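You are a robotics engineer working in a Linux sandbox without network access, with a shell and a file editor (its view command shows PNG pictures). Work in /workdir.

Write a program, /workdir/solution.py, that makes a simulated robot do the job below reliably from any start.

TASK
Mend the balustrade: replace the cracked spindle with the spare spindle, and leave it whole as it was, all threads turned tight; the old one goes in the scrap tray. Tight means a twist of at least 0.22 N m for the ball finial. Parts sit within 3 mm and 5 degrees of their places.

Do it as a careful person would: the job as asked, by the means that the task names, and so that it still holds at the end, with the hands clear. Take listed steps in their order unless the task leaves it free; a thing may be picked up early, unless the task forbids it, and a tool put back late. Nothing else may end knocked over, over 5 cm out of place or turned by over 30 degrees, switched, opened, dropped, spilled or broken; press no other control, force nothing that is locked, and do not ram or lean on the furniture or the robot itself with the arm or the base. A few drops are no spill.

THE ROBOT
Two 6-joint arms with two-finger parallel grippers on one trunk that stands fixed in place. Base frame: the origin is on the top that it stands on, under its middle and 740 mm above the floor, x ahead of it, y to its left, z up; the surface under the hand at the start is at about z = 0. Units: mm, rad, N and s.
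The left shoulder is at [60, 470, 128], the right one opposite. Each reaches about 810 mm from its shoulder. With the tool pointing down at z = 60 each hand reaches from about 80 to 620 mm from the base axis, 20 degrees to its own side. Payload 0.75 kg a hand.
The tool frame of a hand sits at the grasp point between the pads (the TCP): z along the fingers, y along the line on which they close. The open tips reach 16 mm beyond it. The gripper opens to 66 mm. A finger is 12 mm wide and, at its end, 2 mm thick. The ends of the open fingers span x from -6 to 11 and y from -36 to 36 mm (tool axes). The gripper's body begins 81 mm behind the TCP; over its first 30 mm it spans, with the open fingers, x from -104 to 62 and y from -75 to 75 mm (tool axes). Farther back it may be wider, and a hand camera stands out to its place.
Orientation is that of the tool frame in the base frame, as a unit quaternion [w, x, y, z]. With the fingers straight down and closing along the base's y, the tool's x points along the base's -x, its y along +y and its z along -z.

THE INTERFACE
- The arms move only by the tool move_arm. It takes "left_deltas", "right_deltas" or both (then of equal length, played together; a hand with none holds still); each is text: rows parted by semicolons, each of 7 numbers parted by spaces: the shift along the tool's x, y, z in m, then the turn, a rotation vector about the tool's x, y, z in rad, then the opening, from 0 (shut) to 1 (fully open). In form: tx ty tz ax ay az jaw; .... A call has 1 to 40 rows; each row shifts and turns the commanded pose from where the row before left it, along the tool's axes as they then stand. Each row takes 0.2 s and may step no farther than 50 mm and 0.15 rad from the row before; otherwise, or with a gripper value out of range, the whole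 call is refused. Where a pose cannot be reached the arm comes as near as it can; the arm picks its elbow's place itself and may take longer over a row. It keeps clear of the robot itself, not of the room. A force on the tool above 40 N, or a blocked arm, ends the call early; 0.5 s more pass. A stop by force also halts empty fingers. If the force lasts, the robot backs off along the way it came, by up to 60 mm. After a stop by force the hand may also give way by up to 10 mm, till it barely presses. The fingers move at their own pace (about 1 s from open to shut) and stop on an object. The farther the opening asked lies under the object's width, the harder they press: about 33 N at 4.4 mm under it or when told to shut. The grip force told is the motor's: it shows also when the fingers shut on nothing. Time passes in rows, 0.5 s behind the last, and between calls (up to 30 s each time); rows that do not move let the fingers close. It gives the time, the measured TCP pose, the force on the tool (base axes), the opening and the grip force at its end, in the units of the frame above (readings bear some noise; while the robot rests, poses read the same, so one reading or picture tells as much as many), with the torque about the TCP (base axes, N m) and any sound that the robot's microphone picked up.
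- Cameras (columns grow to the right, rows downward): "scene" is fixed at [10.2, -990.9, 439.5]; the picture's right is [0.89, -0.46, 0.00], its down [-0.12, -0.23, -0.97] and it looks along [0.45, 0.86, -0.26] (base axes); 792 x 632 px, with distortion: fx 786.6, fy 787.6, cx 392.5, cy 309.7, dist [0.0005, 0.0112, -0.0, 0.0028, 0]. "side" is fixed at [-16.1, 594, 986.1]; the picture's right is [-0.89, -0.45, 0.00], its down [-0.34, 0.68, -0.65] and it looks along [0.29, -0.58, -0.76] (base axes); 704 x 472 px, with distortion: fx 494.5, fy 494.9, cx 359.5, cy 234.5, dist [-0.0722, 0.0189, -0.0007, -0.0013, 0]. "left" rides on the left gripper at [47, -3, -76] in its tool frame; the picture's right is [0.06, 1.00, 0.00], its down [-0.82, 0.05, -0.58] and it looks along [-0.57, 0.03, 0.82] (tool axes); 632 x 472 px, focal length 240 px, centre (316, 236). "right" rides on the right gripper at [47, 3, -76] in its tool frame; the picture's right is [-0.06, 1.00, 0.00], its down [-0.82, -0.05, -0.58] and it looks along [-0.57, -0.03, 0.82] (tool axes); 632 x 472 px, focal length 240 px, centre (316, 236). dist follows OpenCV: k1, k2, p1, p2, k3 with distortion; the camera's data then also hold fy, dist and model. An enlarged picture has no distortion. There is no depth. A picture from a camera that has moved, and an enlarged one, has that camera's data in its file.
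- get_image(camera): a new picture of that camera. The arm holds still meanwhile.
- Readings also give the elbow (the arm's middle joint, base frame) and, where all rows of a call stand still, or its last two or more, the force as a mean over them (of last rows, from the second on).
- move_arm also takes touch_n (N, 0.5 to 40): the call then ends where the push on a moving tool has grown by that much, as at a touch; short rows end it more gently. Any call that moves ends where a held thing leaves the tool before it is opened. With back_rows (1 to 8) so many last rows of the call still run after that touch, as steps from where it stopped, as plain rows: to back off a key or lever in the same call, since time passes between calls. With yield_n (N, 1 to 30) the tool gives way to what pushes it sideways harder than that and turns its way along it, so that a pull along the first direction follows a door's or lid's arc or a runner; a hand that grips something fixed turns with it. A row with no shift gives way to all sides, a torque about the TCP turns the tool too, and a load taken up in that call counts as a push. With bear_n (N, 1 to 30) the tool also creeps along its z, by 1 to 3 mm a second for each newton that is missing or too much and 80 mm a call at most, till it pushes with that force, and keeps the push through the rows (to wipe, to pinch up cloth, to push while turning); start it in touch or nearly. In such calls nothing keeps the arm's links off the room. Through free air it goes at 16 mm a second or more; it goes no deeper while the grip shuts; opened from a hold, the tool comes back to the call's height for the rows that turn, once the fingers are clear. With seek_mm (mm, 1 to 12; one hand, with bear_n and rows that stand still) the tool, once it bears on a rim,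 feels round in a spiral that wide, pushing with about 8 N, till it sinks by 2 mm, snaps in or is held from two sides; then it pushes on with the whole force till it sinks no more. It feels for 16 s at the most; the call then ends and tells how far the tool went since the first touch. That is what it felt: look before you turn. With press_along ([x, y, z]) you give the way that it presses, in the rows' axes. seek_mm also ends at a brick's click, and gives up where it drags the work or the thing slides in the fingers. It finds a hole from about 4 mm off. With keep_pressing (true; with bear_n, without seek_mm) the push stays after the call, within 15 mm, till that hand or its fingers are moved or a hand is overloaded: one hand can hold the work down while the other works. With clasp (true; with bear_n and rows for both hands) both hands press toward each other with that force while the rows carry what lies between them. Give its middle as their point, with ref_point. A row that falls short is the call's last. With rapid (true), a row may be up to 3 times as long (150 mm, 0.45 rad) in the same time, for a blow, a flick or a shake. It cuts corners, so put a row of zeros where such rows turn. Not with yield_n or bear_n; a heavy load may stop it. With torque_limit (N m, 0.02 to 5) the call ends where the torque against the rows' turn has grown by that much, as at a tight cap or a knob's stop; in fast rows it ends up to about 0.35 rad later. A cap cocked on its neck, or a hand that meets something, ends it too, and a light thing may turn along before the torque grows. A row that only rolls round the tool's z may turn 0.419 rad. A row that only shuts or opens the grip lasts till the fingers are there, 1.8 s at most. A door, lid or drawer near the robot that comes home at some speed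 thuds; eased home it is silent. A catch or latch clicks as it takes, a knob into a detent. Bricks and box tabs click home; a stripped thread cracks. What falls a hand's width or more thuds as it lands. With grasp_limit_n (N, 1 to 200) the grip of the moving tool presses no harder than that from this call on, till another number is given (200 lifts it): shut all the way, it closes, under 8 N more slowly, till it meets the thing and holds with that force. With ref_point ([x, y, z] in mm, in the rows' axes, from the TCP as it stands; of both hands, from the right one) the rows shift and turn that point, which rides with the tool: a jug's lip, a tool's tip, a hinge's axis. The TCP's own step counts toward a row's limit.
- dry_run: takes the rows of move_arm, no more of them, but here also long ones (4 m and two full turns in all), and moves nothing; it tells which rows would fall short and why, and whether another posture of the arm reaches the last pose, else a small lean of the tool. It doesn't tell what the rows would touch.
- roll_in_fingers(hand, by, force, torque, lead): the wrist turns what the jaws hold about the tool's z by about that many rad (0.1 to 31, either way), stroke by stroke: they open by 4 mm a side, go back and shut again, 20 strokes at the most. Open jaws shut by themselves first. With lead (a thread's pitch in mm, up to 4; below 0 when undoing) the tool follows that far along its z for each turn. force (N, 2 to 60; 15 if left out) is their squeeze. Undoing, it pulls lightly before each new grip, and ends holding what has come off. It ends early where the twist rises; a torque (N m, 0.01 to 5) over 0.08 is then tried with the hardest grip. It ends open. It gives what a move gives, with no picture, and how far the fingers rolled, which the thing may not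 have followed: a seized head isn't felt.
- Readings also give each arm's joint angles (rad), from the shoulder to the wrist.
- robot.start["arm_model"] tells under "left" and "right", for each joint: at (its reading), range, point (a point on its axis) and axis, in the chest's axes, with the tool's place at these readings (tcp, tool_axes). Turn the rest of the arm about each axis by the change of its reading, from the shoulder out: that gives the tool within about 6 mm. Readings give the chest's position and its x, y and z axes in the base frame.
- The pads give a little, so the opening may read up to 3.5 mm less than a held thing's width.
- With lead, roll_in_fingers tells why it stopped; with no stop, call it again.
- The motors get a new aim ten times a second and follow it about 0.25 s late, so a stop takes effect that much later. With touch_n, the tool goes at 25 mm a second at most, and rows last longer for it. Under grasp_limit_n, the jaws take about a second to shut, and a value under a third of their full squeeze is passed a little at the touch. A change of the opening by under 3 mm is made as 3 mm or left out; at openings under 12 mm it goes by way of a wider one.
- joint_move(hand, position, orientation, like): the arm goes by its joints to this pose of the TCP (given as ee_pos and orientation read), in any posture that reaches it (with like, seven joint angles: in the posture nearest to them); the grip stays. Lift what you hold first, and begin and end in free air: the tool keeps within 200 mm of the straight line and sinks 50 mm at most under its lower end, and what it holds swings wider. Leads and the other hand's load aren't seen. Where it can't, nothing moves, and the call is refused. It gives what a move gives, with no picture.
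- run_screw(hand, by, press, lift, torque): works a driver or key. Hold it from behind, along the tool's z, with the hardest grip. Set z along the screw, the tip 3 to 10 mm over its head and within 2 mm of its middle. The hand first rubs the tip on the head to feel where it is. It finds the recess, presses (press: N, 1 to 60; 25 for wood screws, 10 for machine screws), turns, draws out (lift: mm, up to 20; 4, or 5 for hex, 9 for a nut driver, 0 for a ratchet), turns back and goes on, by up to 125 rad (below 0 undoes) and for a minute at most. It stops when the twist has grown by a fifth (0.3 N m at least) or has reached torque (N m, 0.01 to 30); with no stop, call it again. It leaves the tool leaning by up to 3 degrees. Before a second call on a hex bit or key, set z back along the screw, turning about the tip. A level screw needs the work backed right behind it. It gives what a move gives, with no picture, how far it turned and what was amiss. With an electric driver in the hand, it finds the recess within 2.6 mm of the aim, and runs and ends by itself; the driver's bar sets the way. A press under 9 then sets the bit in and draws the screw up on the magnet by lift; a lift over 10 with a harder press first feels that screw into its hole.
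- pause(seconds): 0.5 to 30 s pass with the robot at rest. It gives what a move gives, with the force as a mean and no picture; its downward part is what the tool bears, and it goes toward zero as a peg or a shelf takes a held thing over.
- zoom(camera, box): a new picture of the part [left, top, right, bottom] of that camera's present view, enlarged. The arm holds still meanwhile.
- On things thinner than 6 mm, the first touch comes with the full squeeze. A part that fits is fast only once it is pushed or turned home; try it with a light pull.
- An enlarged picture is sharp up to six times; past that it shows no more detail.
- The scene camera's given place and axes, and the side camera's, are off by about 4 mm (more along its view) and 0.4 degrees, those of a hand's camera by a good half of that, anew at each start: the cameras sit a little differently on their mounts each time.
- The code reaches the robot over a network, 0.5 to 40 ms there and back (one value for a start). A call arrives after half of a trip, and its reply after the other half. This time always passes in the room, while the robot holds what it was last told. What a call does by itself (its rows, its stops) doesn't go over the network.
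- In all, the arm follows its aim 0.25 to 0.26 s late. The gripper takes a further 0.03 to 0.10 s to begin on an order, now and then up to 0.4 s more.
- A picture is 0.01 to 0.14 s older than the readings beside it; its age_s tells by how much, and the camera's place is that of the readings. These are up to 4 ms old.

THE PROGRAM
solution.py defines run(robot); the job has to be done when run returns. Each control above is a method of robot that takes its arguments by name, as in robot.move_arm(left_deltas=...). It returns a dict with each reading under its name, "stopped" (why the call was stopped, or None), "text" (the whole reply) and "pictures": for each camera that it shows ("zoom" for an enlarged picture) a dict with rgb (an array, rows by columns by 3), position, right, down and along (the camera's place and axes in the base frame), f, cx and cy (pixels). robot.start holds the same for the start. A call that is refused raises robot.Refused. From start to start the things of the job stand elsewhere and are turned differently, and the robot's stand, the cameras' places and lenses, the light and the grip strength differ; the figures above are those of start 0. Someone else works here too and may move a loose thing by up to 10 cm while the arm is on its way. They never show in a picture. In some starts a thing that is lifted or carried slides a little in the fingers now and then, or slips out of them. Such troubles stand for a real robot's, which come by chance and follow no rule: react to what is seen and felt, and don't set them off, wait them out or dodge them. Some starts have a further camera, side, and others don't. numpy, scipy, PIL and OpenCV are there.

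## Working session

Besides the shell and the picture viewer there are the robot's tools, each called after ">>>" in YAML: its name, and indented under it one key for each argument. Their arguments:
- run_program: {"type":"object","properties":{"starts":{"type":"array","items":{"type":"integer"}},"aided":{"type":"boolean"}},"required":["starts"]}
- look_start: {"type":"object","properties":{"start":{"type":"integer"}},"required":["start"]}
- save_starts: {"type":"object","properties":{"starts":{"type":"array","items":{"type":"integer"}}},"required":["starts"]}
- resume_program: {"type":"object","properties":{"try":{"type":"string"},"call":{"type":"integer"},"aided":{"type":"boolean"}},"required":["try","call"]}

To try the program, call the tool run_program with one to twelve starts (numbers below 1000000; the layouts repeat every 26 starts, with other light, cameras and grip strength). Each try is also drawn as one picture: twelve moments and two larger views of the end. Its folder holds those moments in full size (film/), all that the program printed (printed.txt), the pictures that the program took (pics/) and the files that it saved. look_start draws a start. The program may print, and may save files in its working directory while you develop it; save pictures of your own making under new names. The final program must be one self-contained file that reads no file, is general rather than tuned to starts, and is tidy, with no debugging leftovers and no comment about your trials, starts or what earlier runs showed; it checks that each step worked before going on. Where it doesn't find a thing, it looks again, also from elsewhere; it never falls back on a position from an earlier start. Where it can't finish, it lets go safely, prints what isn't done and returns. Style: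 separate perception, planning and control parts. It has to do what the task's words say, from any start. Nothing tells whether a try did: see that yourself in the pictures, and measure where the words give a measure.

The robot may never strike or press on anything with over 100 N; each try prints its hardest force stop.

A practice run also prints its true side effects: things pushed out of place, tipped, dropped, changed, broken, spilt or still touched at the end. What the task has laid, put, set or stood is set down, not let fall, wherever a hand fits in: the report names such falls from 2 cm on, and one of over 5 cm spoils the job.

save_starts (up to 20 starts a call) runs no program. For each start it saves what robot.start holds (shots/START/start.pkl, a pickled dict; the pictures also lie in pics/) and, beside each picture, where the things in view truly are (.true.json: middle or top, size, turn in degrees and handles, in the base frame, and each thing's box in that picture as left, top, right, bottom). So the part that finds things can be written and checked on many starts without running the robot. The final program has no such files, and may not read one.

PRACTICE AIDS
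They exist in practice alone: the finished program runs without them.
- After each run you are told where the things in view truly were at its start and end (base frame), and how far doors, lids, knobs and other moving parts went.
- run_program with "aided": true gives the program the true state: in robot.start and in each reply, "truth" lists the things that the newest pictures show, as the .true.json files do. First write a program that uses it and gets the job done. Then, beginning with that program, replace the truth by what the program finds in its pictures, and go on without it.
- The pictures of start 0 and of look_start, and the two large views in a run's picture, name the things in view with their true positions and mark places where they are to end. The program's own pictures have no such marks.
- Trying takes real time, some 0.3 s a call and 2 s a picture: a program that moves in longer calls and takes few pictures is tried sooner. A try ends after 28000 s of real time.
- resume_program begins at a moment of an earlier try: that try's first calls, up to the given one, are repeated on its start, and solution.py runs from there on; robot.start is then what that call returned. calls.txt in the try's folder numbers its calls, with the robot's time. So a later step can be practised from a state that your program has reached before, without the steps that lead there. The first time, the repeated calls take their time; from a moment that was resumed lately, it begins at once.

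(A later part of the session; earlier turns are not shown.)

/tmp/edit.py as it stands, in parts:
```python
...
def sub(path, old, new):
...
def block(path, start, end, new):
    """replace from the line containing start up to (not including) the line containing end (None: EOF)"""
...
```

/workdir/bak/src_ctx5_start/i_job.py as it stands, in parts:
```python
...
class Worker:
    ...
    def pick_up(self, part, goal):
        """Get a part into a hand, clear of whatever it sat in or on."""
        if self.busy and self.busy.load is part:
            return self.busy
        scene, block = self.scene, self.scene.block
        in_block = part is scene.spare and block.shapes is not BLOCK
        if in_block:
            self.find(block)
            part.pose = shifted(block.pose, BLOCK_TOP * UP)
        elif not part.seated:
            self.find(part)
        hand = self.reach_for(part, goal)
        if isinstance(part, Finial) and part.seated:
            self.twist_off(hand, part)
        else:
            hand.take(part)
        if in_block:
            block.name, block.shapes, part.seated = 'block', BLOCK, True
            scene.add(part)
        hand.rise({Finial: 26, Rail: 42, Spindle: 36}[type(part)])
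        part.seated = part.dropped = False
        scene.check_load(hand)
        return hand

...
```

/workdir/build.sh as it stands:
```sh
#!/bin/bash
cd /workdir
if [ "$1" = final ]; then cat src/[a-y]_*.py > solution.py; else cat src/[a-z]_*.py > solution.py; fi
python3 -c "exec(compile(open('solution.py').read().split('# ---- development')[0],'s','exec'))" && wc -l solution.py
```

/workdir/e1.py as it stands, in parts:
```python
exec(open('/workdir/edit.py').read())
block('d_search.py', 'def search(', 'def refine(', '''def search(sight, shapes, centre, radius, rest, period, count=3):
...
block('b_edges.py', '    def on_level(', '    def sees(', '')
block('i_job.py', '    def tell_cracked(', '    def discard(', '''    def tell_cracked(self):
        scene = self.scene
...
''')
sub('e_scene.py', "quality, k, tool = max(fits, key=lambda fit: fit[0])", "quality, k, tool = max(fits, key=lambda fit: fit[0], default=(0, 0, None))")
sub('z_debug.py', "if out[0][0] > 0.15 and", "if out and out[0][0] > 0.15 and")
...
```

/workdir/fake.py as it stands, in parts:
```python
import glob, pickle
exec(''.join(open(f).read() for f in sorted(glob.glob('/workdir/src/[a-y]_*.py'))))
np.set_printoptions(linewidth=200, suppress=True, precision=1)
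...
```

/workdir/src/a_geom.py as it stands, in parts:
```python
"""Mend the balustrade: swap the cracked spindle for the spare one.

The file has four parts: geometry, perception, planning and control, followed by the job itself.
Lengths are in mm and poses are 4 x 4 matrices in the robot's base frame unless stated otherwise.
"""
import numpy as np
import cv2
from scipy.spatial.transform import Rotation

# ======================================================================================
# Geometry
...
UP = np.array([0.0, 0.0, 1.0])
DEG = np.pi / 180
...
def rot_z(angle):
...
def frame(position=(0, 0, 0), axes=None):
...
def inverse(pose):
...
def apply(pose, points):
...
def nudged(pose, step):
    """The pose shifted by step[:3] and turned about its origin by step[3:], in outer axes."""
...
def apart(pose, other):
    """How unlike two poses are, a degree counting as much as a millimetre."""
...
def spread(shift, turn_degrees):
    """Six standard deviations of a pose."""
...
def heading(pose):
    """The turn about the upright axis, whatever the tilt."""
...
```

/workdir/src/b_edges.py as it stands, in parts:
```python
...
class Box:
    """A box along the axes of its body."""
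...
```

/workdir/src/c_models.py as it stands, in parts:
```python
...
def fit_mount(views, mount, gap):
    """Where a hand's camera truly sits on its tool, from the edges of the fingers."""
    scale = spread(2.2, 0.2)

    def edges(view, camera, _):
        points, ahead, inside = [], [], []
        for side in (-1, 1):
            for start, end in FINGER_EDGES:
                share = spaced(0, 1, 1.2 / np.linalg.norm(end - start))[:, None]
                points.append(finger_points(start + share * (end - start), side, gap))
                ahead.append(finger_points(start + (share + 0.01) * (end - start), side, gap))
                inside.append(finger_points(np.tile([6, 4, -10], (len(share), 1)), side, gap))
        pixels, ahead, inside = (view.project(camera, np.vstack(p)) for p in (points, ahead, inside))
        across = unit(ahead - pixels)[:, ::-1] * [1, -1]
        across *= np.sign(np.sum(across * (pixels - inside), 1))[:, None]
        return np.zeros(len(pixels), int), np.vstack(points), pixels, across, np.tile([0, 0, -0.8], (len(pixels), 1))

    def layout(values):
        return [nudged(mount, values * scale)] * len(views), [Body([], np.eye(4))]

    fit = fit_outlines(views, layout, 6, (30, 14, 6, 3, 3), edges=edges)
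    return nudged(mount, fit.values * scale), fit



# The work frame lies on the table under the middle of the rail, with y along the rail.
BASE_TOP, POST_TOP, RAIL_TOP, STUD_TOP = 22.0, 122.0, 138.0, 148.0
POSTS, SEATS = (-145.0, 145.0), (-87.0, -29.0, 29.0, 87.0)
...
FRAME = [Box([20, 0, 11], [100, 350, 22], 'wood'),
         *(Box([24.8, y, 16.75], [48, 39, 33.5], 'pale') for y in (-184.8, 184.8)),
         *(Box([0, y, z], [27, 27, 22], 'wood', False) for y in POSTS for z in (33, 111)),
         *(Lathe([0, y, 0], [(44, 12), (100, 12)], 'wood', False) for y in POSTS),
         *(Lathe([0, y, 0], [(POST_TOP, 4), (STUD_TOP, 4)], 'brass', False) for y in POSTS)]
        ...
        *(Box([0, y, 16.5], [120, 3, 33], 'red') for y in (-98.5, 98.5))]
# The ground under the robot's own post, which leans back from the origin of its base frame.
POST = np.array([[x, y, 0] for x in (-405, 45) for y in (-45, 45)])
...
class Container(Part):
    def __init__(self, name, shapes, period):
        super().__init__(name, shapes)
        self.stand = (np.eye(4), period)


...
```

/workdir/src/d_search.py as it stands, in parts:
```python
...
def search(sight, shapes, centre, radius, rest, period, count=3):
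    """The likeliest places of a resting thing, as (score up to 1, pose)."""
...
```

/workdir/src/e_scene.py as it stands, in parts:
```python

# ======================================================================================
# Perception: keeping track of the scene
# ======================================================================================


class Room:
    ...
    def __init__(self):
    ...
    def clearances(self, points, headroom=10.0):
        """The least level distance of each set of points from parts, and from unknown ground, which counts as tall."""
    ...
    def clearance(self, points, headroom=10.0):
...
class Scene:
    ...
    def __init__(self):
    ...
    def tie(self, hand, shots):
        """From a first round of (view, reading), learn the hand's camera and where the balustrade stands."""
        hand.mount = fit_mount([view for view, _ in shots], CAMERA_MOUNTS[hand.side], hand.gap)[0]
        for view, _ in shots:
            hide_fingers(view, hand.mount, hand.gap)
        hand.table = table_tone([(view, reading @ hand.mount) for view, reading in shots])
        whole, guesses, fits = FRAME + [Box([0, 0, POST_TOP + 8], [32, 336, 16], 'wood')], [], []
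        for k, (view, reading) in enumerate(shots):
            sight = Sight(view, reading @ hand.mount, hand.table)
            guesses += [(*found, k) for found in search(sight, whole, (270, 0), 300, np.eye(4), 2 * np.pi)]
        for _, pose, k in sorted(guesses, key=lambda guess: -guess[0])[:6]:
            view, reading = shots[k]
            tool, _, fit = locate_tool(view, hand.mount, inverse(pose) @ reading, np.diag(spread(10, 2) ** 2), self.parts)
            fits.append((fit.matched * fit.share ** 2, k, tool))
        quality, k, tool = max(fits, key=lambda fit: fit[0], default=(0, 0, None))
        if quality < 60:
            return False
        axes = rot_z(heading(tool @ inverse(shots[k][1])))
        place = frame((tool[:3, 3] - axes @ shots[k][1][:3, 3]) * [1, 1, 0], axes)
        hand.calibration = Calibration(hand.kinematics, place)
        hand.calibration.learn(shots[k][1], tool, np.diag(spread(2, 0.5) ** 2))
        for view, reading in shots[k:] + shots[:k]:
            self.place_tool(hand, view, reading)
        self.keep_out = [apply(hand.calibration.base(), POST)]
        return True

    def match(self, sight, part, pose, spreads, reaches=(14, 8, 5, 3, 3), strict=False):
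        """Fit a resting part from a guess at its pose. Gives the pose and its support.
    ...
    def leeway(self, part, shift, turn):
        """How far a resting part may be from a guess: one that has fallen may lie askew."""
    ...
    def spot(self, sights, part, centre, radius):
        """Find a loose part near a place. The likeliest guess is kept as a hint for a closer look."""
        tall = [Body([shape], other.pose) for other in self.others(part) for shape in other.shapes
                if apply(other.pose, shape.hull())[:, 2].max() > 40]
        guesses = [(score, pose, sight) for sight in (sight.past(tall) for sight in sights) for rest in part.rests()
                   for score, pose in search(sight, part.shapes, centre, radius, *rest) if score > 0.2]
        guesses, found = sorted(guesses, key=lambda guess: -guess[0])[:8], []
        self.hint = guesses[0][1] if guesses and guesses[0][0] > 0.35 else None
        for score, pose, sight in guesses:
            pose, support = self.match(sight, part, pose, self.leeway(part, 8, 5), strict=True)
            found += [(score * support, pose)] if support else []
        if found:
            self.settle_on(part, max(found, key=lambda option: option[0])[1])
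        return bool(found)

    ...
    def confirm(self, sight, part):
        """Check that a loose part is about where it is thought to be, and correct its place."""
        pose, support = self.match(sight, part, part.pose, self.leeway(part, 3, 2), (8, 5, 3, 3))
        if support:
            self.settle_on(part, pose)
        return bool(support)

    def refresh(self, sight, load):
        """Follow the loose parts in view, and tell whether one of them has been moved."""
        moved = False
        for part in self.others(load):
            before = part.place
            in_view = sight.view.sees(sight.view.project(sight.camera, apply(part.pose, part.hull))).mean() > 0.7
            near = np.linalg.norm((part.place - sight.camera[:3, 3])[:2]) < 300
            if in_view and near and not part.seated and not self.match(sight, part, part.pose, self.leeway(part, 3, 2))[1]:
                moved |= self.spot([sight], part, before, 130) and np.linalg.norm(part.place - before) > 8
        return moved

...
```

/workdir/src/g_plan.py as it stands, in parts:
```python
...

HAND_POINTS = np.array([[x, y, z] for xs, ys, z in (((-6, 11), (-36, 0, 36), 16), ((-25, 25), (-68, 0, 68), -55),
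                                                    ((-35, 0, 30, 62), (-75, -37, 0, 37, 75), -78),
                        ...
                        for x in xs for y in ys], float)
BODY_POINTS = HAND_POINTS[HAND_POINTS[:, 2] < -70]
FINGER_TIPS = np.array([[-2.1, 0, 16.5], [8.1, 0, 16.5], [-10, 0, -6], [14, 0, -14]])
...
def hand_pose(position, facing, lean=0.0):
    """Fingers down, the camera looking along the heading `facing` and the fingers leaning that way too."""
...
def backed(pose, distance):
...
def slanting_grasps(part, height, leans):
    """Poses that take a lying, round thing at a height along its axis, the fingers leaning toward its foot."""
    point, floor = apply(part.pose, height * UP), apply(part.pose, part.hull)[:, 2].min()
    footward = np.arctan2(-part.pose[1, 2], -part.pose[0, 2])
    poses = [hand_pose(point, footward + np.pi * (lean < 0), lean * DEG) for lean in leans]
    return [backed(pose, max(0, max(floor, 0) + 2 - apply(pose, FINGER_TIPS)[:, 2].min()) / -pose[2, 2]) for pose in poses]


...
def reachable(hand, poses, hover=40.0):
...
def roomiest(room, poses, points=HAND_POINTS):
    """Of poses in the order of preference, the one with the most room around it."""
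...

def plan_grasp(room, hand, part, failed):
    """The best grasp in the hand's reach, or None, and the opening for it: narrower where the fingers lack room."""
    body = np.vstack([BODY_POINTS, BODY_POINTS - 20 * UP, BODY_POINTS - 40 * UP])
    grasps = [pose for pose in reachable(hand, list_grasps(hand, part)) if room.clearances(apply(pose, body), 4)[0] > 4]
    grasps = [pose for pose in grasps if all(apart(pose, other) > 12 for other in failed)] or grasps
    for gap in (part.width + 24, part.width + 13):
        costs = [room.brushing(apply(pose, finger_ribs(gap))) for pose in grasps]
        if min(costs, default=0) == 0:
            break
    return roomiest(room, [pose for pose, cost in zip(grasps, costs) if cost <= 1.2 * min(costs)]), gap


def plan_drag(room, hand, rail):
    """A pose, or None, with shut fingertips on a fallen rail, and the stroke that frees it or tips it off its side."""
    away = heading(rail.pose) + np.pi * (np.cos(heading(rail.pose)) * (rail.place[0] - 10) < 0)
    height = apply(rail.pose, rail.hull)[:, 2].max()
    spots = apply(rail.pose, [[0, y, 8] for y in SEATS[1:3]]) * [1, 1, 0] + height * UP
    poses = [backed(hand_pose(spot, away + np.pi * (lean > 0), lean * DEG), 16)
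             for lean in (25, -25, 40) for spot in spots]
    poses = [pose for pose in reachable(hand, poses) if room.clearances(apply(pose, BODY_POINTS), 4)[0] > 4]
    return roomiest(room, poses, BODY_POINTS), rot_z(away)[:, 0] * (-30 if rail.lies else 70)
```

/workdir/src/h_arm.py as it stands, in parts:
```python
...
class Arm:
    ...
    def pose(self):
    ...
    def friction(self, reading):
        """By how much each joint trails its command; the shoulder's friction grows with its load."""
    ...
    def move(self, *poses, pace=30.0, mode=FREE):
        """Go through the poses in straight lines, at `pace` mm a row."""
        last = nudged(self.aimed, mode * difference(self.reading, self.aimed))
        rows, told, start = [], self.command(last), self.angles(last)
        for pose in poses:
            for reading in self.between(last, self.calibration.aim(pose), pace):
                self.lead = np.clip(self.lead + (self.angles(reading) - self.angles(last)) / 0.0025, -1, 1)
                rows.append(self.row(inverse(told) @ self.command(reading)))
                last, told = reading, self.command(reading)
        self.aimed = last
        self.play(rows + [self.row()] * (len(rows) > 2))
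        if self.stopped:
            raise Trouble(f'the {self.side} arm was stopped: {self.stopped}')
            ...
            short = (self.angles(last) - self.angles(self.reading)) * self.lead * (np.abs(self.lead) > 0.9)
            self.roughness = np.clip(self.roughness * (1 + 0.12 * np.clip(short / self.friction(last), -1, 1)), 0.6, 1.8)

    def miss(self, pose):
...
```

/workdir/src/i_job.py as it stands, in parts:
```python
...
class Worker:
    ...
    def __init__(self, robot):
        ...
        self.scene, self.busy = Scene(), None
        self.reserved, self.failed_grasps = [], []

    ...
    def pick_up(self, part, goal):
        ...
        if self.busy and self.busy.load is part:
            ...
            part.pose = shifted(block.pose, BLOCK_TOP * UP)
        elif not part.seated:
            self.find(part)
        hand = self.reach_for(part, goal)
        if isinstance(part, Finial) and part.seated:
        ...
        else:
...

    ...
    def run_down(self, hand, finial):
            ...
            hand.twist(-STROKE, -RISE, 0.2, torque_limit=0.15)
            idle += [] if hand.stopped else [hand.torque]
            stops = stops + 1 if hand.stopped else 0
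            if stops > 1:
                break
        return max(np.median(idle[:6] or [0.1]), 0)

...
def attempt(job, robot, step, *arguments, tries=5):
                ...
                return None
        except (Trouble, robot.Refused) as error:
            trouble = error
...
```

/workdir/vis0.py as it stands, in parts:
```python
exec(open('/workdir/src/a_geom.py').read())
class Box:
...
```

```bash
cd /workdir && cat > /tmp/e5.py <<'EOF'
exec(open('/workdir/edit.py').read())
import re
block('a_geom.py', '"""Mend the balustrade', 'import numpy', '''"""Mend the balustrade: swap the cracked spindle for the spare one.

The finials are unscrewed and the rail is lifted off; the cracked spindle is laid in the scrap tray and the spare
takes its place; then the rail goes back and the finials are turned tight.

The file has four parts (geometry, perception, planning and control), followed by the job itself. Lengths are in mm.
Poses are 4 x 4 matrices in the work frame, which lies on the table under the rail's middle, with y along the rail.
A reading is the tool's pose as the motors tell it, in the robot's base frame; the hand cameras show the true one.
"""
''')
sub('c_models.py', '''    return nudged(mount, fit.values * scale), fit



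# The work frame lies on the table under the middle of the rail, with y along the rail.
''', '''    return nudged(mount, fit.values * scale)


# The sizes of the parts. A spindle's heights count from the shoulder above its lower tenon.
''')
sub('e_scene.py', 'CAMERA_MOUNTS[hand.side], hand.gap)[0]', 'CAMERA_MOUNTS[hand.side], hand.gap)')
for f in ('c_models.py', 'e_scene.py'):
    s = open('/workdir/src/' + f).read(); open('/workdir/src/' + f, 'w').write(re.sub(r'\bPOST\b', 'ROBOT_GROUND', s))
sub('c_models.py', "# The ground under the robot's own post, which leans back from the origin of its base frame.", "# The ground under the robot's own column, which leans back from the origin of its base frame.")
sub('e_scene.py', '''        whole, guesses, fits = FRAME + [Box([0, 0, POST_TOP + 8], [32, 336, 16], 'wood')], [], []
''', '''        whole, doubt = FRAME + [Box([0, 0, POST_TOP + 8], [32, 336, 16], 'wood')], np.diag(spread(10, 2) ** 2)
        guesses, fits = [], []
''')
sub('e_scene.py', 'inverse(pose) @ reading, np.diag(spread(10, 2) ** 2), self.parts)', 'inverse(pose) @ reading, doubt, self.parts)')
sub('e_scene.py', '''            if in_view and near and not part.seated and not self.match(sight, part, part.pose, self.leeway(part, 3, 2))[1]:
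                moved |=''', '''            if part.seated or not (in_view and near):
                continue
            if not self.match(sight, part, part.pose, self.leeway(part, 3, 2))[1]:
                moved |=''')
sub('e_scene.py', '''            found += [(score * support, pose)] if support else []
''', '''            if support:
                found.append((score * support, pose))
''')
block('g_plan.py', 'HAND_POINTS = ', 'BODY_POINTS = ', '''# The outline of the open hand in the tool's frame, layer by layer from the fingertips back, as (xs, ys, z).
HAND_LAYERS = (((-6, 11), (-36, 0, 36), 16), ((-25, 25), (-68, 0, 68), -55),
               ((-35, 0, 30, 62), (-75, -37, 0, 37, 75), -78),
               ((-118, -90, -60), (-30, 0, 30), -95), ((-122,), (-30, 0, 30), -130))
HAND_POINTS = np.array([[x, y, z] for xs, ys, z in HAND_LAYERS for x in xs for y in ys], float)
''')
sub('g_plan.py', '''    return [backed(pose, max(0, max(floor, 0) + 2 - apply(pose, FINGER_TIPS)[:, 2].min()) / -pose[2, 2]) for pose in poses]
''', '''    too_deep = [max(floor, 0) + 2 - apply(pose, FINGER_TIPS)[:, 2].min() for pose in poses]
    return [backed(pose, max(depth, 0) / -pose[2, 2]) for pose, depth in zip(poses, too_deep)]
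''')
sub('h_arm.py', '''            self.roughness = np.clip(self.roughness * (1 + 0.12 * np.clip(short / self.friction(last), -1, 1)), 0.6, 1.8)
''', '''            growth = 1 + 0.12 * np.clip(short / self.friction(last), -1, 1)
            self.roughness = np.clip(self.roughness * growth, 0.6, 1.8)
''')
sub('g_plan.py', 'def plan_grasp(room, hand, part, failed):', 'def plan_grasp(room, hand, part, tried):')
sub('g_plan.py', '''    grasps = [pose for pose in grasps if all(apart(pose, other) > 12 for other in failed)] or grasps
''', '''    untried = [pose for pose in grasps if all(apart(pose, other) > 12 for other in tried)]
    if untried or isinstance(part, Rail) and part.dropped:
        grasps = untried
''')
s = open('/workdir/src/g_plan.py').read()
s = s[:s.index('def plan_drag(')] + '''def plan_drag(room, hand, rail):
    """A pose, or None, with shut fingertips on a fallen rail, and the stroke that frees it or tips it off its side."""
    away = max(heading(rail.pose) + np.array([0, np.pi]),
               key=lambda way: room.clearance(rail.place + 70 * rot_z(way)[:, :1].T))
    height = apply(rail.pose, rail.hull)[:, 2].max()
    spots = apply(rail.pose, [[0, y, 8] for y in SEATS[1:3]]) * [1, 1, 0] + height * UP
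    poses = [backed(hand_pose(spot, away + np.pi * (lean > 0), lean * DEG), 16)
             for lean in (25, -25, 40) for spot in spots]
    poses = [pose for pose in reachable(hand, poses) if room.clearances(apply(pose, BODY_POINTS), 4)[0] > 4]
    return roomiest(room, poses, BODY_POINTS), rot_z(away)[:, 0] * (-30 if rail.lies else 70)
'''
open('/workdir/src/g_plan.py', 'w').write(s)
s = open('/workdir/src/i_job.py').read().replace('failed_grasps', 'tried_grasps'); open('/workdir/src/i_job.py', 'w').write(s)
sub('i_job.py', '''        self.tried_grasps += [] if part.seated else [grasp]
''', '''        if not part.seated:
            self.tried_grasps.append(grasp)
''')
sub('i_job.py', '''        part.seated, part.dropped, self.tried_grasps = False, False, []
''', '''        part.seated = part.dropped = False
        self.tried_grasps.clear()
''')
sub('i_job.py', '''            idle += [] if hand.stopped else [hand.torque]
            stops = stops + 1 if hand.stopped else 0
''', '''            stops = stops + 1 if hand.stopped else 0
            if not stops:
                idle.append(hand.torque)
''')
sub('i_job.py', 'tries=5', 'tries=7')
sub('i_job.py', 'except (Trouble, robot.Refused) as error:', 'except (Trouble, robot.Refused, ValueError) as error:')
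sub('f_kin.py', '''# ======================================================================================

class Kinematics''', '''# ======================================================================================


class Kinematics''')
sub('c_models.py', '''        super().__init__(name, shapes)
        self.stand = (np.eye(4), period)
''', '''        super().__init__(name, shapes)
        self.stand = (np.eye(4), period)
''')
EOF
python3 /tmp/e5.py && sed -i 's/\bPOST - B/ROBOT_GROUND - B/' fake.py && ./build.sh && python3 undefined.py; python3 - <<'EOF'
import cv2, numpy as np
a=cv2.imread('/workdir/runs/020_start1722/o454_look.jpg'); 
import glob,re
L=open('/workdir/runs/020_start1722/log.txt').read(); n=re.search(r'\[(\d+)\]\s+confirm rail',L)[1]
b=cv2.imread(f'/workdir/runs/020_start1722/o{int(n):03d}_look.jpg')
cv2.imwrite('/workdir/pics/a.png',np.hstack([b[:620,380:900],a[:620,380:900]]))
EOF
```

```text
2213 solution.py
undefined {}
unused []
long []
```

View /workdir/pics/a.png

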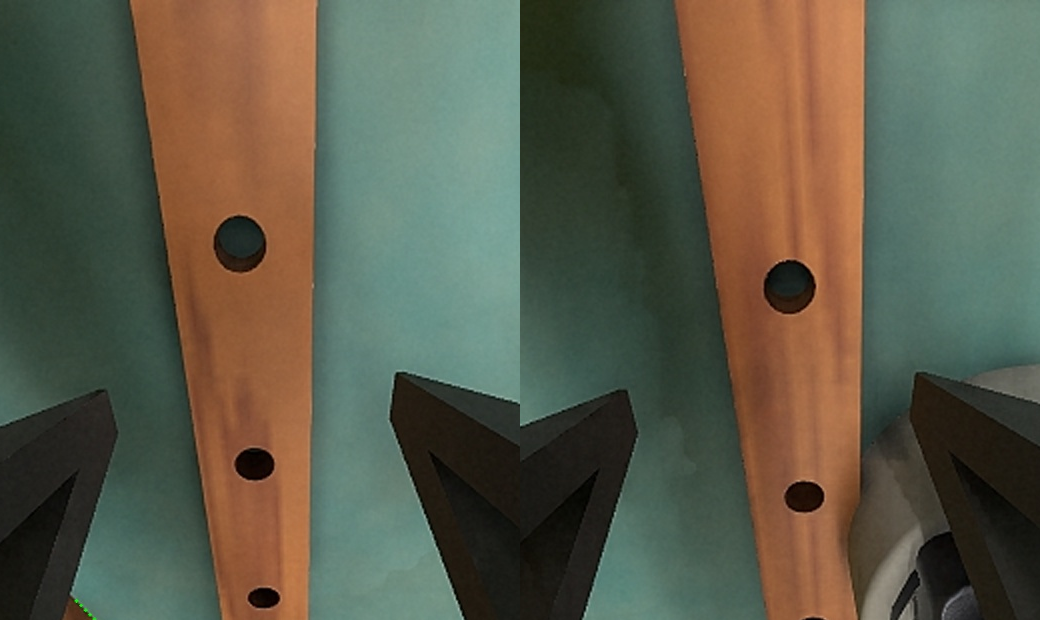

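```bash
cd /workdir && ./build.sh final && python3 undefined.py; wc -l solution.py; grep -n -i -E "debug|trial|truth|start [0-9]|aided|inject|earlier run|open\(" solution.py | head -30
```

```text
2065 solution.py
undefined {}
unused []
long []
2065 solution.py
416:        def misses(trial):
417:            trial_cameras, trial_bodies = layout(trial)
418:            poses = np.array([body.pose for body in trial_bodies])
420:            for view, camera, (owner, local, target, across, _) in zip(views, trial_cameras, sights):
```

```bash
cd /workdir && cat src/i_job.py
```

```text
# ======================================================================================
# The job
# ======================================================================================

PITCH, STROKE = 1.25, 4.6
RISE = PITCH * STROKE / (2 * np.pi)
# The twist that is aimed at and the least that passes, beyond the wrist's friction, in N m.
FIRM, TIGHT = 0.32, 0.26
# Rounds of views (x, y, heading in degrees) for the left hand, in the base frame; the right hand mirrors them.
SURVEYS = (((330, 240, 0), (240, 220, 0), (160, 220, 0), (230, 260, -70), (230, 260, -160), (230, 260, 70)),
           ((400, 200, -30), (300, 130, 0), (200, 130, 0), (300, 130, -90)))
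# Places over the whole table from which a missing thing is looked for, in the base frame.
SWEEP = np.array([[x, y, 0] for x in (120, 300, 480) for y in (-560, -380, -200, 0, 200, 380, 560)])
# Sideways offsets at which a part is offered to its hole, one after the other.
OFFERS = np.vstack([np.zeros((3, 3)), 1.0 * ring(np.arange(4) * np.pi / 2), np.zeros((1, 3)),
                    1.8 * ring(np.arange(6) * np.pi / 3 + 0.5)])


class Worker:
    """Both hands, with the skills that the job is made of. Only one hand is at work at a time."""

    def __init__(self, robot):
        self.hands = [Hand(robot, side) for side in ('left', 'right')]
        self.scene, self.busy = Scene(), None
        self.reserved, self.tried_grasps = [], []

    # ---- getting about

    def nearest_hands(self, point):
        return sorted(self.hands, key=lambda hand: np.linalg.norm((hand.shoulder() - point)[:2]))

    def employ(self, hand):
        """The hand to go on with, with the other one out of its way. A hand that holds something stays at work."""
        if self.busy and self.busy.load:
            return self.busy
        if self.busy not in (None, hand):
            self.rest(self.busy)
        self.busy = hand
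        return hand

    def travel(self, hand, pose, within=(3.0, 1.5)):
        route = plan_route(self.scene.room_without(hand.load), hand, pose)
        if route is None:
            raise Trouble(f'the {hand.side} hand cannot reach its goal')
        for target in (*route, pose):
            if max(hand.miss(target)) > 3:
                hand.move(target, pace=22 if hand.load else 30)
                hand.settle(target, (6.0, 3.0), 3)
        hand.settle(pose, within)

    def rest(self, hand):
        self.travel(hand, hand.calibration.base() @ hand_pose((240, 420 * hand.sign, 330), 0), (9, 4))

    def look_from(self, place, height, turn=0.0, along=None, back=0.0):
        """Look at a place from above and some way back.

        The hand faces away from its shoulder but for the turn, or either way along a given heading."""
        hand = self.employ(self.nearest_hands(place)[0])
        facing = hand.bearing(place) + turn
        if along is not None:
            facing += wrapped(along - facing, np.pi)
        place = place - back * rot_z(facing)[:, 0]
        self.travel(hand, plan_lookout(self.scene.room_without(hand.load), hand, place, height, facing), (6, 3))
        if hand.load:
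            return self.scene.check_load(hand)
        hand.set_jaws(hand.FULL_GAP)
        return self.scene.look(hand)

    # ---- finding things

    def find(self, part):
        """Look for a loose part: where it was, then from higher up and other sides, then all over the table."""
        def close_view(pose, height=0):
            along = heading(pose) if part in (self.scene.rail, self.scene.tray) else None
            height = max(height, {Finial: 130, Spindle: 150, Container: 215, Rail: 230}[type(part)])
            return apply(pose, part.middle), height, 0, along, 130 + max(height - 230, 0)

        last, base, hints = apply(part.pose, part.middle), self.hands[0].calibration.base(), []
        views = [close_view(part.pose, 230 * part.dropped), close_view(part.pose, 300),
                 (last, 300, 90 * DEG, None, 260), (last, 300, -90 * DEG, None, 260)]
        places = sorted(apply(base, SWEEP), key=lambda place: np.linalg.norm(place - last))
        views += [(place, 300, turn * DEG, None, 330) for turn in (0, 120, -120) for place in places]
        while views:
            place, height, turn, along, radius = views.pop(0)
            sight = self.look_from(place, height, turn, along)
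            if part.dropped and self.scene.spot_seated(sight, part) or self.scene.spot([sight], part, place, radius):
                return
            hint = self.scene.hint
            if hint is not None and len(hints) < 15 and all(np.linalg.norm(hint - other) > 60 for other in hints):
                hints.append(hint)
                views.insert(0, close_view(hint))
        raise Trouble(f'the {part.name} was not found')

    def inspect(self, part):
        """Measure a seated part, if need be from a second place, and tell whether it sits where it belongs."""
        for back, height in ((35, 235), (-25, 235)) if isinstance(part, Rail) else ((90, 205), (35, 235)):
            sight = self.look_from(part.home[:3, 3], height, along=0.0, back=back)
            if self.scene.spot_seated(sight, part) and is_home(part):
                return True
        return False

    # ---- picking up and setting down

    def drag(self, rail):
        """Press on a fallen rail with shut fingertips and draw it along."""
        for hand in self.nearest_hands(rail.place):
            pose, stroke = plan_drag(self.scene.room_without(rail), hand, rail)
            if pose is not None:
                self.employ(hand).set_jaws(0)
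                self.travel(hand, shifted(pose, 20 * UP))
                hand.move(shifted(pose, 8 * UP), pace=6)
                hand.sink(shifted(pose, 8 * UP), 20)
                hand.move(shifted(hand.calibration.true(hand.aimed), stroke), pace=6, mode=BLIND)
                hand.back_off()
                return

    def reach_for(self, part, goal):
        """Bring open fingers round a part, if possible those of the hand that is nearest to its goal."""
        for hand in self.nearest_hands(goal):
            grasp, gap = plan_grasp(self.scene.room_without(part), hand, part, self.tried_grasps)
            if grasp is not None:
                break
        else:
            if isinstance(part, Rail) and part.dropped:
                self.drag(part)
            raise Trouble(f'the {part.name} could not be taken as it lay')
        if not part.seated:
            self.tried_grasps.append(grasp)
        self.employ(hand).set_jaws(gap)
        self.travel(hand, backed(grasp, 40))
        sight, subject = self.scene.look(hand), part if part in self.scene.parts else self.scene.block
        if not subject.seated and not self.scene.confirm(sight, subject):
            raise Trouble(f'the {part.name} is not where it was')
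        if subject is not part:
            part.pose = part.seat = shifted(subject.pose, BLOCK_TOP * UP)
        hand.approach(min(list_grasps(hand, part), key=lambda pose: apart(pose, grasp)))
        return hand

    def pick_up(self, part, goal):
        """Get a part into a hand, clear of whatever it sat in or on."""
        if self.busy and self.busy.load is part:
            return self.busy
        scene, block = self.scene, self.scene.block
        in_block = part is scene.spare and block.shapes is not BLOCK
        if in_block:
            self.find(block)
            part.pose = shifted(block.pose, BLOCK_TOP * UP)
        elif not part.seated:
            self.find(part)
        hand = self.reach_for(part, goal)
        if isinstance(part, Finial) and part.seated:
            self.twist_off(hand, part)
        else:
            hand.take(part)
        if in_block:
            block.name, block.shapes, part.seated = 'block', BLOCK, True
            scene.add(part)
        hand.rise({Finial: 26, Rail: 42, Spindle: 36}[type(part)])
        part.seated = part.dropped = False
        self.tried_grasps.clear()
        scene.check_load(hand)
        return hand

    def park(self, hand, near):
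        """Stand a held finial or rail on a free part of the table."""
        part = hand.load
        for _ in range(3):
            tool = plan_parking(self.scene.room_without(part, self.reserved), hand, part, hand.grip, near)
            if tool is None:
                raise Trouble(f'there is no room for the {part.name} on the table')
            goal = tool @ hand.grip
            self.travel(hand, shifted(tool, 150 * UP), (6, 3))
            if not self.scene.refresh(self.scene.check_load(hand), part):
                break
        self.travel(hand, shifted(goal @ inverse(hand.grip), 28 * UP))
        self.scene.check_load(hand)
        tool = goal @ inverse(hand.grip)
        for height in (16, 10, 6):
            hand.move(shifted(tool, height * UP), pace=8)
        hand.sink(shifted(tool, 6 * UP), 14)
        part.dropped = hand.holds_aslant()
        hand.let_go()
        part.pose = frame(part.place * [1, 1, 0], rot_z(heading(part.pose)))
        hand.back_off()

    def lay(self, hand, beds):
        """Lay a held spindle down flat: its foot first, then it swings down in a light grip."""
        part = hand.load
        arc = plan_laying(self.scene.room_without(part), hand, beds)
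        if arc is None:
            raise Trouble(f'there is no place in reach to lay the {part.name}')
        self.travel(hand, shifted(arc[0], 55 * UP), (6, 3))
        if self.scene.refresh(self.scene.check_load(hand), part):
            raise Trouble(f'the place for the {part.name} has changed')
        hand.move(shifted(arc[0], 14 * UP), pace=15)
        hand.settle(shifted(arc[0], 14 * UP), (3, 1.5))
        hand.move(arc[0], pace=6)
        hand.set_jaws(0, 10)
        for pose in arc[1:]:
            hand.move(pose, pace=8)
        hand.let_go()
        self.scene.lose(part)
        part.pose = frame(arc[-1][:3, 3] - part.middle)
        hand.back_off(120)

    def set_down(self, hand, near):
        if isinstance(hand.load, Spindle):
            self.lay(hand, list_beds(self.scene.room_without(hand.load), hand, near))
        else:
            self.park(hand, near)

    def pass_on(self, hand, goal):
        """Leave the load where the other hand can take it, as this one does not reach its goal."""
        name = hand.load.name
        self.set_down(hand, (self.hands[0].shoulder() + self.hands[1].shoulder()) / 2)
        raise Trouble(f'the {hand.side} hand cannot bring the {name} to its place')

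    def offer(self, hand, target, mouth, offset):
        """Bring the load to just above the mouth of its hole. target(place) poses the tool."""
        hand.move(target(mouth + 14 * UP), pace=12)
        hand.settle(target(mouth + 14 * UP), (3, 1))
        self.scene.check_load(hand)
        for height in (9, 5, 3, 1.5):
            hand.move(target(mouth + offset + height * UP), pace=4)
        return target(mouth + offset + 1.5 * UP)

    # ---- threads

    def regrip(self, hand, finial, height, turn, squeeze=200):
        """Take a seated finial anew, with the wrist turned so that it has a whole stroke ahead of it."""
        if hand.load:
            hand.let_go()
        finial.pose = frame((*finial.home[:2, 3], np.clip(height, RAIL_TOP, STUD_TOP - 2)))
        grasp = hand_pose(finial.place + (BALL_HEIGHT + 2) * UP, hand.bearing(finial.place) - turn / 2)
        hand.move(grasp)
        hand.settle(grasp)
        hand.take(finial, squeeze)

    def twist_off(self, hand, finial):
        height = finial.place[2]
        for stroke in range(18):
            self.regrip(hand, finial, height + stroke * RISE, STROKE)
            hand.twist(STROKE, RISE)
            if hand.comes_up():
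                return
        raise Trouble('a finial did not come off')

    def start_thread(self, hand, finial):
        """Set the held finial on its stud and turn it until a light pull shows that the thread has taken."""
        mouth = finial.home[:3, 3] + (STUD_TOP - 1.5 - RAIL_TOP) * UP
        facing = hand.bearing(mouth) + STROKE / 2
        for offset in OFFERS[:8]:
            start = self.offer(hand, lambda place: upright(place, hand.grip, facing), mouth, offset)
            hand.sink(start, 8)
            hand.set_jaws(0, 12)
            finial.seated = True
            hand.twist(-STROKE, -RISE, 0.2, torque_limit=0.15)
            hand.set_jaws(0)
            if not hand.comes_up():
                return
            finial.seated = False
            hand.ease_off()
        hand.back_off(15)
        self.park(hand, finial.place)
        raise Trouble('a finial did not take its thread')

    def run_down(self, hand, finial):
        """Turn a finial down its thread in a light grip until it stops. Gives the torque that the idle wrist reads."""
        idle, stops = [], 0
        for stroke in range(11):
            self.regrip(hand, finial, STUD_TOP - 3 - stroke * RISE, -STROKE, 12)
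            hand.twist(-STROKE, -RISE, 0.2, torque_limit=0.15)
            stops = stops + 1 if hand.stopped else 0
            if not stops:
                idle.append(hand.torque)
            if stops > 1:
                break
        return max(np.median(idle[:6] or [0.1]), 0)

    def tighten(self, hand, finial, idle):
        """Twist with the full grip. The fingers slip at a torque that changes as they go round the ball."""
        for _ in range(3):
            self.regrip(hand, finial, RAIL_TOP, -STROKE / 2)
            torques, most = [0.0, 0.0], 0.0
            for _ in range(80):
                hand.twist(-0.018)
                torques.append(hand.torque - idle)
                most = max(most, np.mean(torques[-3:]))
                if most > FIRM:
                    break
            if most > TIGHT:
                return
        raise Trouble('a finial did not get tight')


class Job(Worker):
    """The steps of the repair. Each one can be begun again from wherever a trouble has left things."""
    through = False

    def survey(self):
        """Look all round from above, tie both arms to the balustrade and find the tray and the spare."""
        scene, taken = self.scene, []
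        for hand in self.hands:
            hand.calibration = Calibration(hand.kinematics, np.eye(4))
            hand.set_jaws(hand.FULL_GAP)
            shots, height = [], max(hand.reading[2, 3], 330)
            for views in SURVEYS:
                for x, y, facing in views:
                    pose = hand_pose((x, y * hand.sign, height), facing * DEG * hand.sign)
                    hand.move(pose)
                    hand.settle(pose, (9, 4))
                    shots.append((hand.snap(), hand.reading))
                if scene.tie(hand, shots):
                    break
            else:
                raise Trouble('the balustrade was not found')
            hand.move(hand.calibration.base() @ hand_pose((240, 420 * hand.sign, height), 0))
            taken += [(hand, *shot) for shot in shots]
        for hand, view, reading in taken:
            scene.sight(hand, view, hand.calibration.true(reading))
        later = [self.look_from(finial.place, 240, turn * DEG) for finial in scene.finials for turn in (-50, 40)]
        scene.room = Room()
        sights = [scene.sight(hand, view, hand.calibration.true(reading)) for hand, view, reading in taken]
        for sight in later:
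            scene.room.learn(sight)
        for part in (scene.tray, scene.block):
            if not scene.spot(sights + later, part, np.zeros(3), 520):
                self.find(part)

    def reserve_room(self):
        """Keep the best place for the rail free of the finials."""
        rail, hand = self.scene.rail, self.rail_hand()
        grip = inverse(list_grasps(hand, rail)[0]) @ rail.pose
        tool = plan_parking(self.scene.room_without(None), hand, rail, grip, rail.place)
        self.reserved = [] if tool is None else [Body([Box([0, 0, 25], [80, 346, 50], 'wood')], tool @ grip)]

    def rail_hand(self):
        """The hand for the rail's middle: in case of doubt, the one on the spare's side."""
        return self.nearest_hands(5 * unit(self.scene.block.place))[0]

    def take_off(self, part):
        """Take a finial or the rail off the balustrade and stand it on the table."""
        if part is self.scene.rail:
            self.reserved = []
        goal = self.rail_hand().shoulder() if part is self.scene.rail else part.home[:3, 3]
        hand = self.pick_up(part, goal)
        self.park(hand, part.place)

    def tell_cracked(self):
        scene = self.scene
        for back, height in ((35, 235), (90, 205), (-25, 235)):
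            sight = self.look_from(30 * unit(scene.tray.place), height, along=0.0, back=back)
            greyness = [scene.greyness(sight, part) for part in scene.spindles]
            if max(greyness) > 0.3 and np.diff(np.sort(greyness))[-1] > 0.8:
                scene.cracked = scene.spindles[int(np.argmax(greyness))]
                scene.cracked.name, scene.cracked.shapes = 'cracked spindle', spindle('grey')
                scene.spare.home = scene.cracked.home
                return
        raise Trouble('the cracked spindle could not be told from the others')

    def discard(self):
        scene, cracked, tray = self.scene, self.scene.cracked, self.scene.tray
        hand = self.pick_up(cracked, tray.place)
        if hand is not self.nearest_hands(tray.place)[0]:
            self.pass_on(hand, tray.place)
        self.find(tray)
        self.lay(hand, [shifted(tray.pose, TRAY_FLOOR * UP)])
        if not self.in_tray(cracked):
            raise Trouble('the cracked spindle does not lie in the tray')

    def in_tray(self, part):
        tray = self.scene.tray
        self.find(tray)
        self.find(part)
        ends = apply(inverse(tray.pose) @ part.pose, [-TENON * UP, HEAD * UP])
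        return bool(np.all(np.abs(ends) < [62, 102, 40]))

    def fit_spare(self):
        spare = self.scene.spare
        hand = self.pick_up(spare, spare.home[:3, 3] + 30 * unit(self.scene.block.place))
        mouth = spare.home[:3, 3] + TENON * UP
        stances = [upright(spare.home[:3, 3], hand.grip, hand.inward() + turn) for turn in TURNS]
        stance = roomiest(self.scene.room_without(spare), reachable(hand, stances, 60))
        if stance is None:
            self.pass_on(hand, mouth)
        facing = facing_of(stance)
        self.travel(hand, upright(mouth + 18 * UP, hand.grip, facing))
        spare.seat = spare.home
        for offset in OFFERS:
            hand.sink(self.offer(hand, lambda place: upright(place, hand.grip, facing), mouth, offset), 26)
            if spare.place[2] < BASE_TOP + TENON / 2:
                break
            hand.ease_off()
        else:
            raise Trouble('the spare spindle did not go into its hole')
        hand.let_go()
        spare.pose, spare.seated = spare.home, True
        hand.back_off(55)
        if not self.inspect(spare):
            raise Trouble('the spare spindle does not stand in its place')

    def fit_rail(self):
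        rail = self.scene.rail
        hand = self.pick_up(rail, self.rail_hand().shoulder())
        turns = [turn for turn in (0, np.pi) if hand.reaches(frame(175 * UP, rot_z(turn)) @ inverse(hand.grip))]
        if not turns:
            self.pass_on(hand, rail.home[:3, 3])
        rail.seat = frame(POST_TOP * UP, rot_z(turns[0]))

        def target(place):
            return frame(place, rail.seat[:3, :3]) @ inverse(hand.grip)

        def highest():
            self.scene.check_load(hand)
            return apply(rail.pose, [[0, y, 0] for y in POSTS])[:, 2].max()

        self.travel(hand, target((STUD_TOP + 18) * UP))
        for offset in OFFERS:
            hand.sink(self.offer(hand, target, STUD_TOP * UP, offset), 8, STEERED)
            if highest() < STUD_TOP - 1:
                break
            hand.ease_off()
        else:
            raise Trouble('the rail did not find the studs')
        rail.seated = True
        hand.sink(hand.calibration.true(hand.aimed), 30, BLIND, 10)
        hand.let_go()
        hand.back_off()
        if not self.inspect(rail):
            raise Trouble('the rail did not go home')

    def fit_finial(self, finial):
        home = finial.home[:3, 3]
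        for _ in range(4):
            hand = self.pick_up(finial, home)
            if not hand.holds_aslant():
                break
            self.park(hand, finial.place)
        else:
            raise Trouble('a finial could not be stood up')
        above = upright(home + 28 * UP, hand.grip, -np.sign(home[1]) * 90 * DEG)
        if not hand.reaches(above):
            self.pass_on(hand, home)
        self.travel(hand, above)
        self.scene.check_load(hand)
        self.start_thread(hand, finial)
        idle = self.run_down(hand, finial)
        hand.let_go()
        hand.back_off()
        if not self.inspect(finial):
            raise Trouble('a finial did not run down to the rail')
        self.tighten(self.reach_for(finial, home), finial, idle)
        hand.let_go()
        finial.pose = finial.home
        hand.back_off()

    def steps(self):
        """The steps in their order, as (what it does, method, arguments); each is yielded only once it can begin."""
        scene = self.scene
        yield 'find the parts', self.survey
        if scene.tray not in scene.parts or scene.block not in scene.parts:
            return
        yield 'find room for the rail', self.reserve_room
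        for finial in scene.finials[::-1]:
            yield 'unscrew a finial', self.take_off, finial
        if any(finial.seated for finial in scene.finials):
            return
        yield 'lift off the rail', self.take_off, scene.rail
        if scene.rail.seated:
            return
        yield 'tell the cracked spindle', self.tell_cracked
        if not scene.cracked:
            return
        yield 'put the cracked spindle in the tray', self.discard
        if scene.cracked.seated:
            return
        yield 'fit the spare spindle', self.fit_spare
        if not scene.spare.seated:
            return
        yield 'put the rail back', self.fit_rail
        if not scene.rail.seated:
            return
        for finial in scene.finials:
            yield 'screw a finial on tight', self.fit_finial, finial
        self.through = True

    def recover(self, trouble):
        """After a trouble, leave a seated part where it is and bring the hand up out of the work."""
        hand = self.busy
        if isinstance(trouble, Lost):
            self.scene.lose(trouble.part)
        if hand is None:
            return
        if not hand.load:
            hand.set_jaws(max(hand.opening, 44))
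        elif hand.load.seated and hand.load.place[2] < hand.load.seat[2, 3] + 10:
            hand.let_go()
        else:
            hand.load.seated = False
        hand.back_off(np.clip(215 - hand.pose[2, 3], 0, 45))

    def finish(self):
        """Set down what is still held, and bring the hands clear."""
        hand = self.busy
        if hand and hand.load:
            self.set_down(hand, hand.load.place)
        if hand:
            self.rest(hand)


def attempt(job, robot, step, *arguments, tries=7):
    """Carry out a step, beginning it again after each trouble. Gives the last trouble if it never works."""
    trouble = None
    for tries_left in range(tries, -1, -1):
        try:
            if trouble:
                job.recover(trouble)
            if tries_left:
                step(*arguments)
                return None
        except (Trouble, robot.Refused, ValueError) as error:
            trouble = error
    return trouble


def run(robot):
    job = Job(robot)
    for name, *call in job.steps():
        trouble = attempt(job, robot, *call)
        if trouble:
            print(f'Not done: {name}, as {trouble}.')
            attempt(job, robot, job.finish)
    if not job.through:
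        print('Not done: the later steps, so the balustrade is not mended.')
    if attempt(job, robot, job.finish):
        print('Not done: bring the hands clear.')
```

```bash
cd /workdir && grep -n "trial" src/*.py | grep -v z_debug; sed -i 's/\btrial_cameras\b/moved_cameras/g; s/\btrial_bodies\b/moved_bodies/g; s/\btrial\b/changes/g' src/b_edges.py src/c_models.py src/d_search.py src/e_scene.py; grep -n "changes" src/*.py; ./build.sh final; python3 undefined.py
```

```text
src/b_edges.py:317:        def misses(trial):
src/b_edges.py:318:            trial_cameras, trial_bodies = layout(trial)
src/b_edges.py:319:            poses = np.array([body.pose for body in trial_bodies])
src/b_edges.py:321:            for view, camera, (owner, local, target, across, _) in zip(views, trial_cameras, sights):
src/b_edges.py:317:        def misses(changes):
src/b_edges.py:318:            moved_cameras, moved_bodies = layout(changes)
src/i_job.py:283:        """Twist with the full grip. The fingers slip at a torque that changes as they go round the ball."""
2065 solution.py
undefined {}
unused []
long []
```

```bash
cd /workdir && sed -n 295,350p src/b_edges.py
```

```text
class Fit:
    """Parameters in units of their prior spread, with the evidence that backs them."""

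    def __init__(self, values, covariance, matched, expected):
        self.values, self.covariance, self.matched, self.expected = values, covariance, matched, expected
        self.share = matched / max(expected, 1)


def fit_outlines(views, layout, count, reaches=(10, 6, 3, 3), start=None, edges=expected_edges):
    """Fit parameters with a unit normal prior. layout(values) gives (camera poses, bodies)."""
    values = np.zeros(count) if start is None else np.array(start, float)
    matched, expected, information = 0, 0, np.eye(count)
    for reach in reaches:
        cameras, bodies = layout(values)
        sights = []
        for view, camera in zip(views, cameras):
            owner, local, pixels, across, weights = edges(view, camera, bodies)
            offset, strength = find_edges(view, pixels, across, weights, reach)
            sights.append((owner, local, pixels + across * offset[:, None], across, strength))
        clear = np.concatenate([sight[4] for sight in sights]) > 0.3

        def misses(changes):
            moved_cameras, moved_bodies = layout(changes)
            poses = np.array([body.pose for body in moved_bodies])
            found = []
            for view, camera, (owner, local, target, across, _) in zip(views, moved_cameras, sights):
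                points = np.einsum('nij,nj->ni', poses[owner, :3, :3], local) + poses[owner, :3, 3]
                found.append(np.sum((view.project(camera, points) - target) * across, 1))
            return np.concatenate(found)

        miss = misses(values)
        slopes = np.array([(misses(values + 0.01 * axis) - miss) / 0.01 for axis in np.eye(count)]).T
        step, noise = np.zeros(count), max(1.0, reach / 3)
        for width in np.geomspace(reach, max(0.7, reach / 6), 6):
            weight = clear / (1 + ((miss + slopes @ step) / width) ** 2) ** 2 / noise ** 2
            information = slopes.T @ (slopes * weight[:, None]) + np.eye(count)
            step = -np.linalg.solve(information, slopes.T @ (weight * miss) + values)
        values = values + step
        matched, expected = int(np.sum(clear & (np.abs(miss + slopes @ step) < 1.2))), len(miss)
    return Fit(values, np.linalg.inv(information), matched, expected)
```

```bash
cd /workdir && sed -i 's/def misses(changes):/def misses(moved):/; s/= layout(changes)/= layout(moved)/' src/b_edges.py && ./build.sh final && python3 undefined.py && cp solution.py bak/final_v1.py && md5sum solution.py
```

```text
2065 solution.py
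undefined {}
unused []
long []
9f82c18b4deb07f904509a8a18bf70c9  solution.py
```

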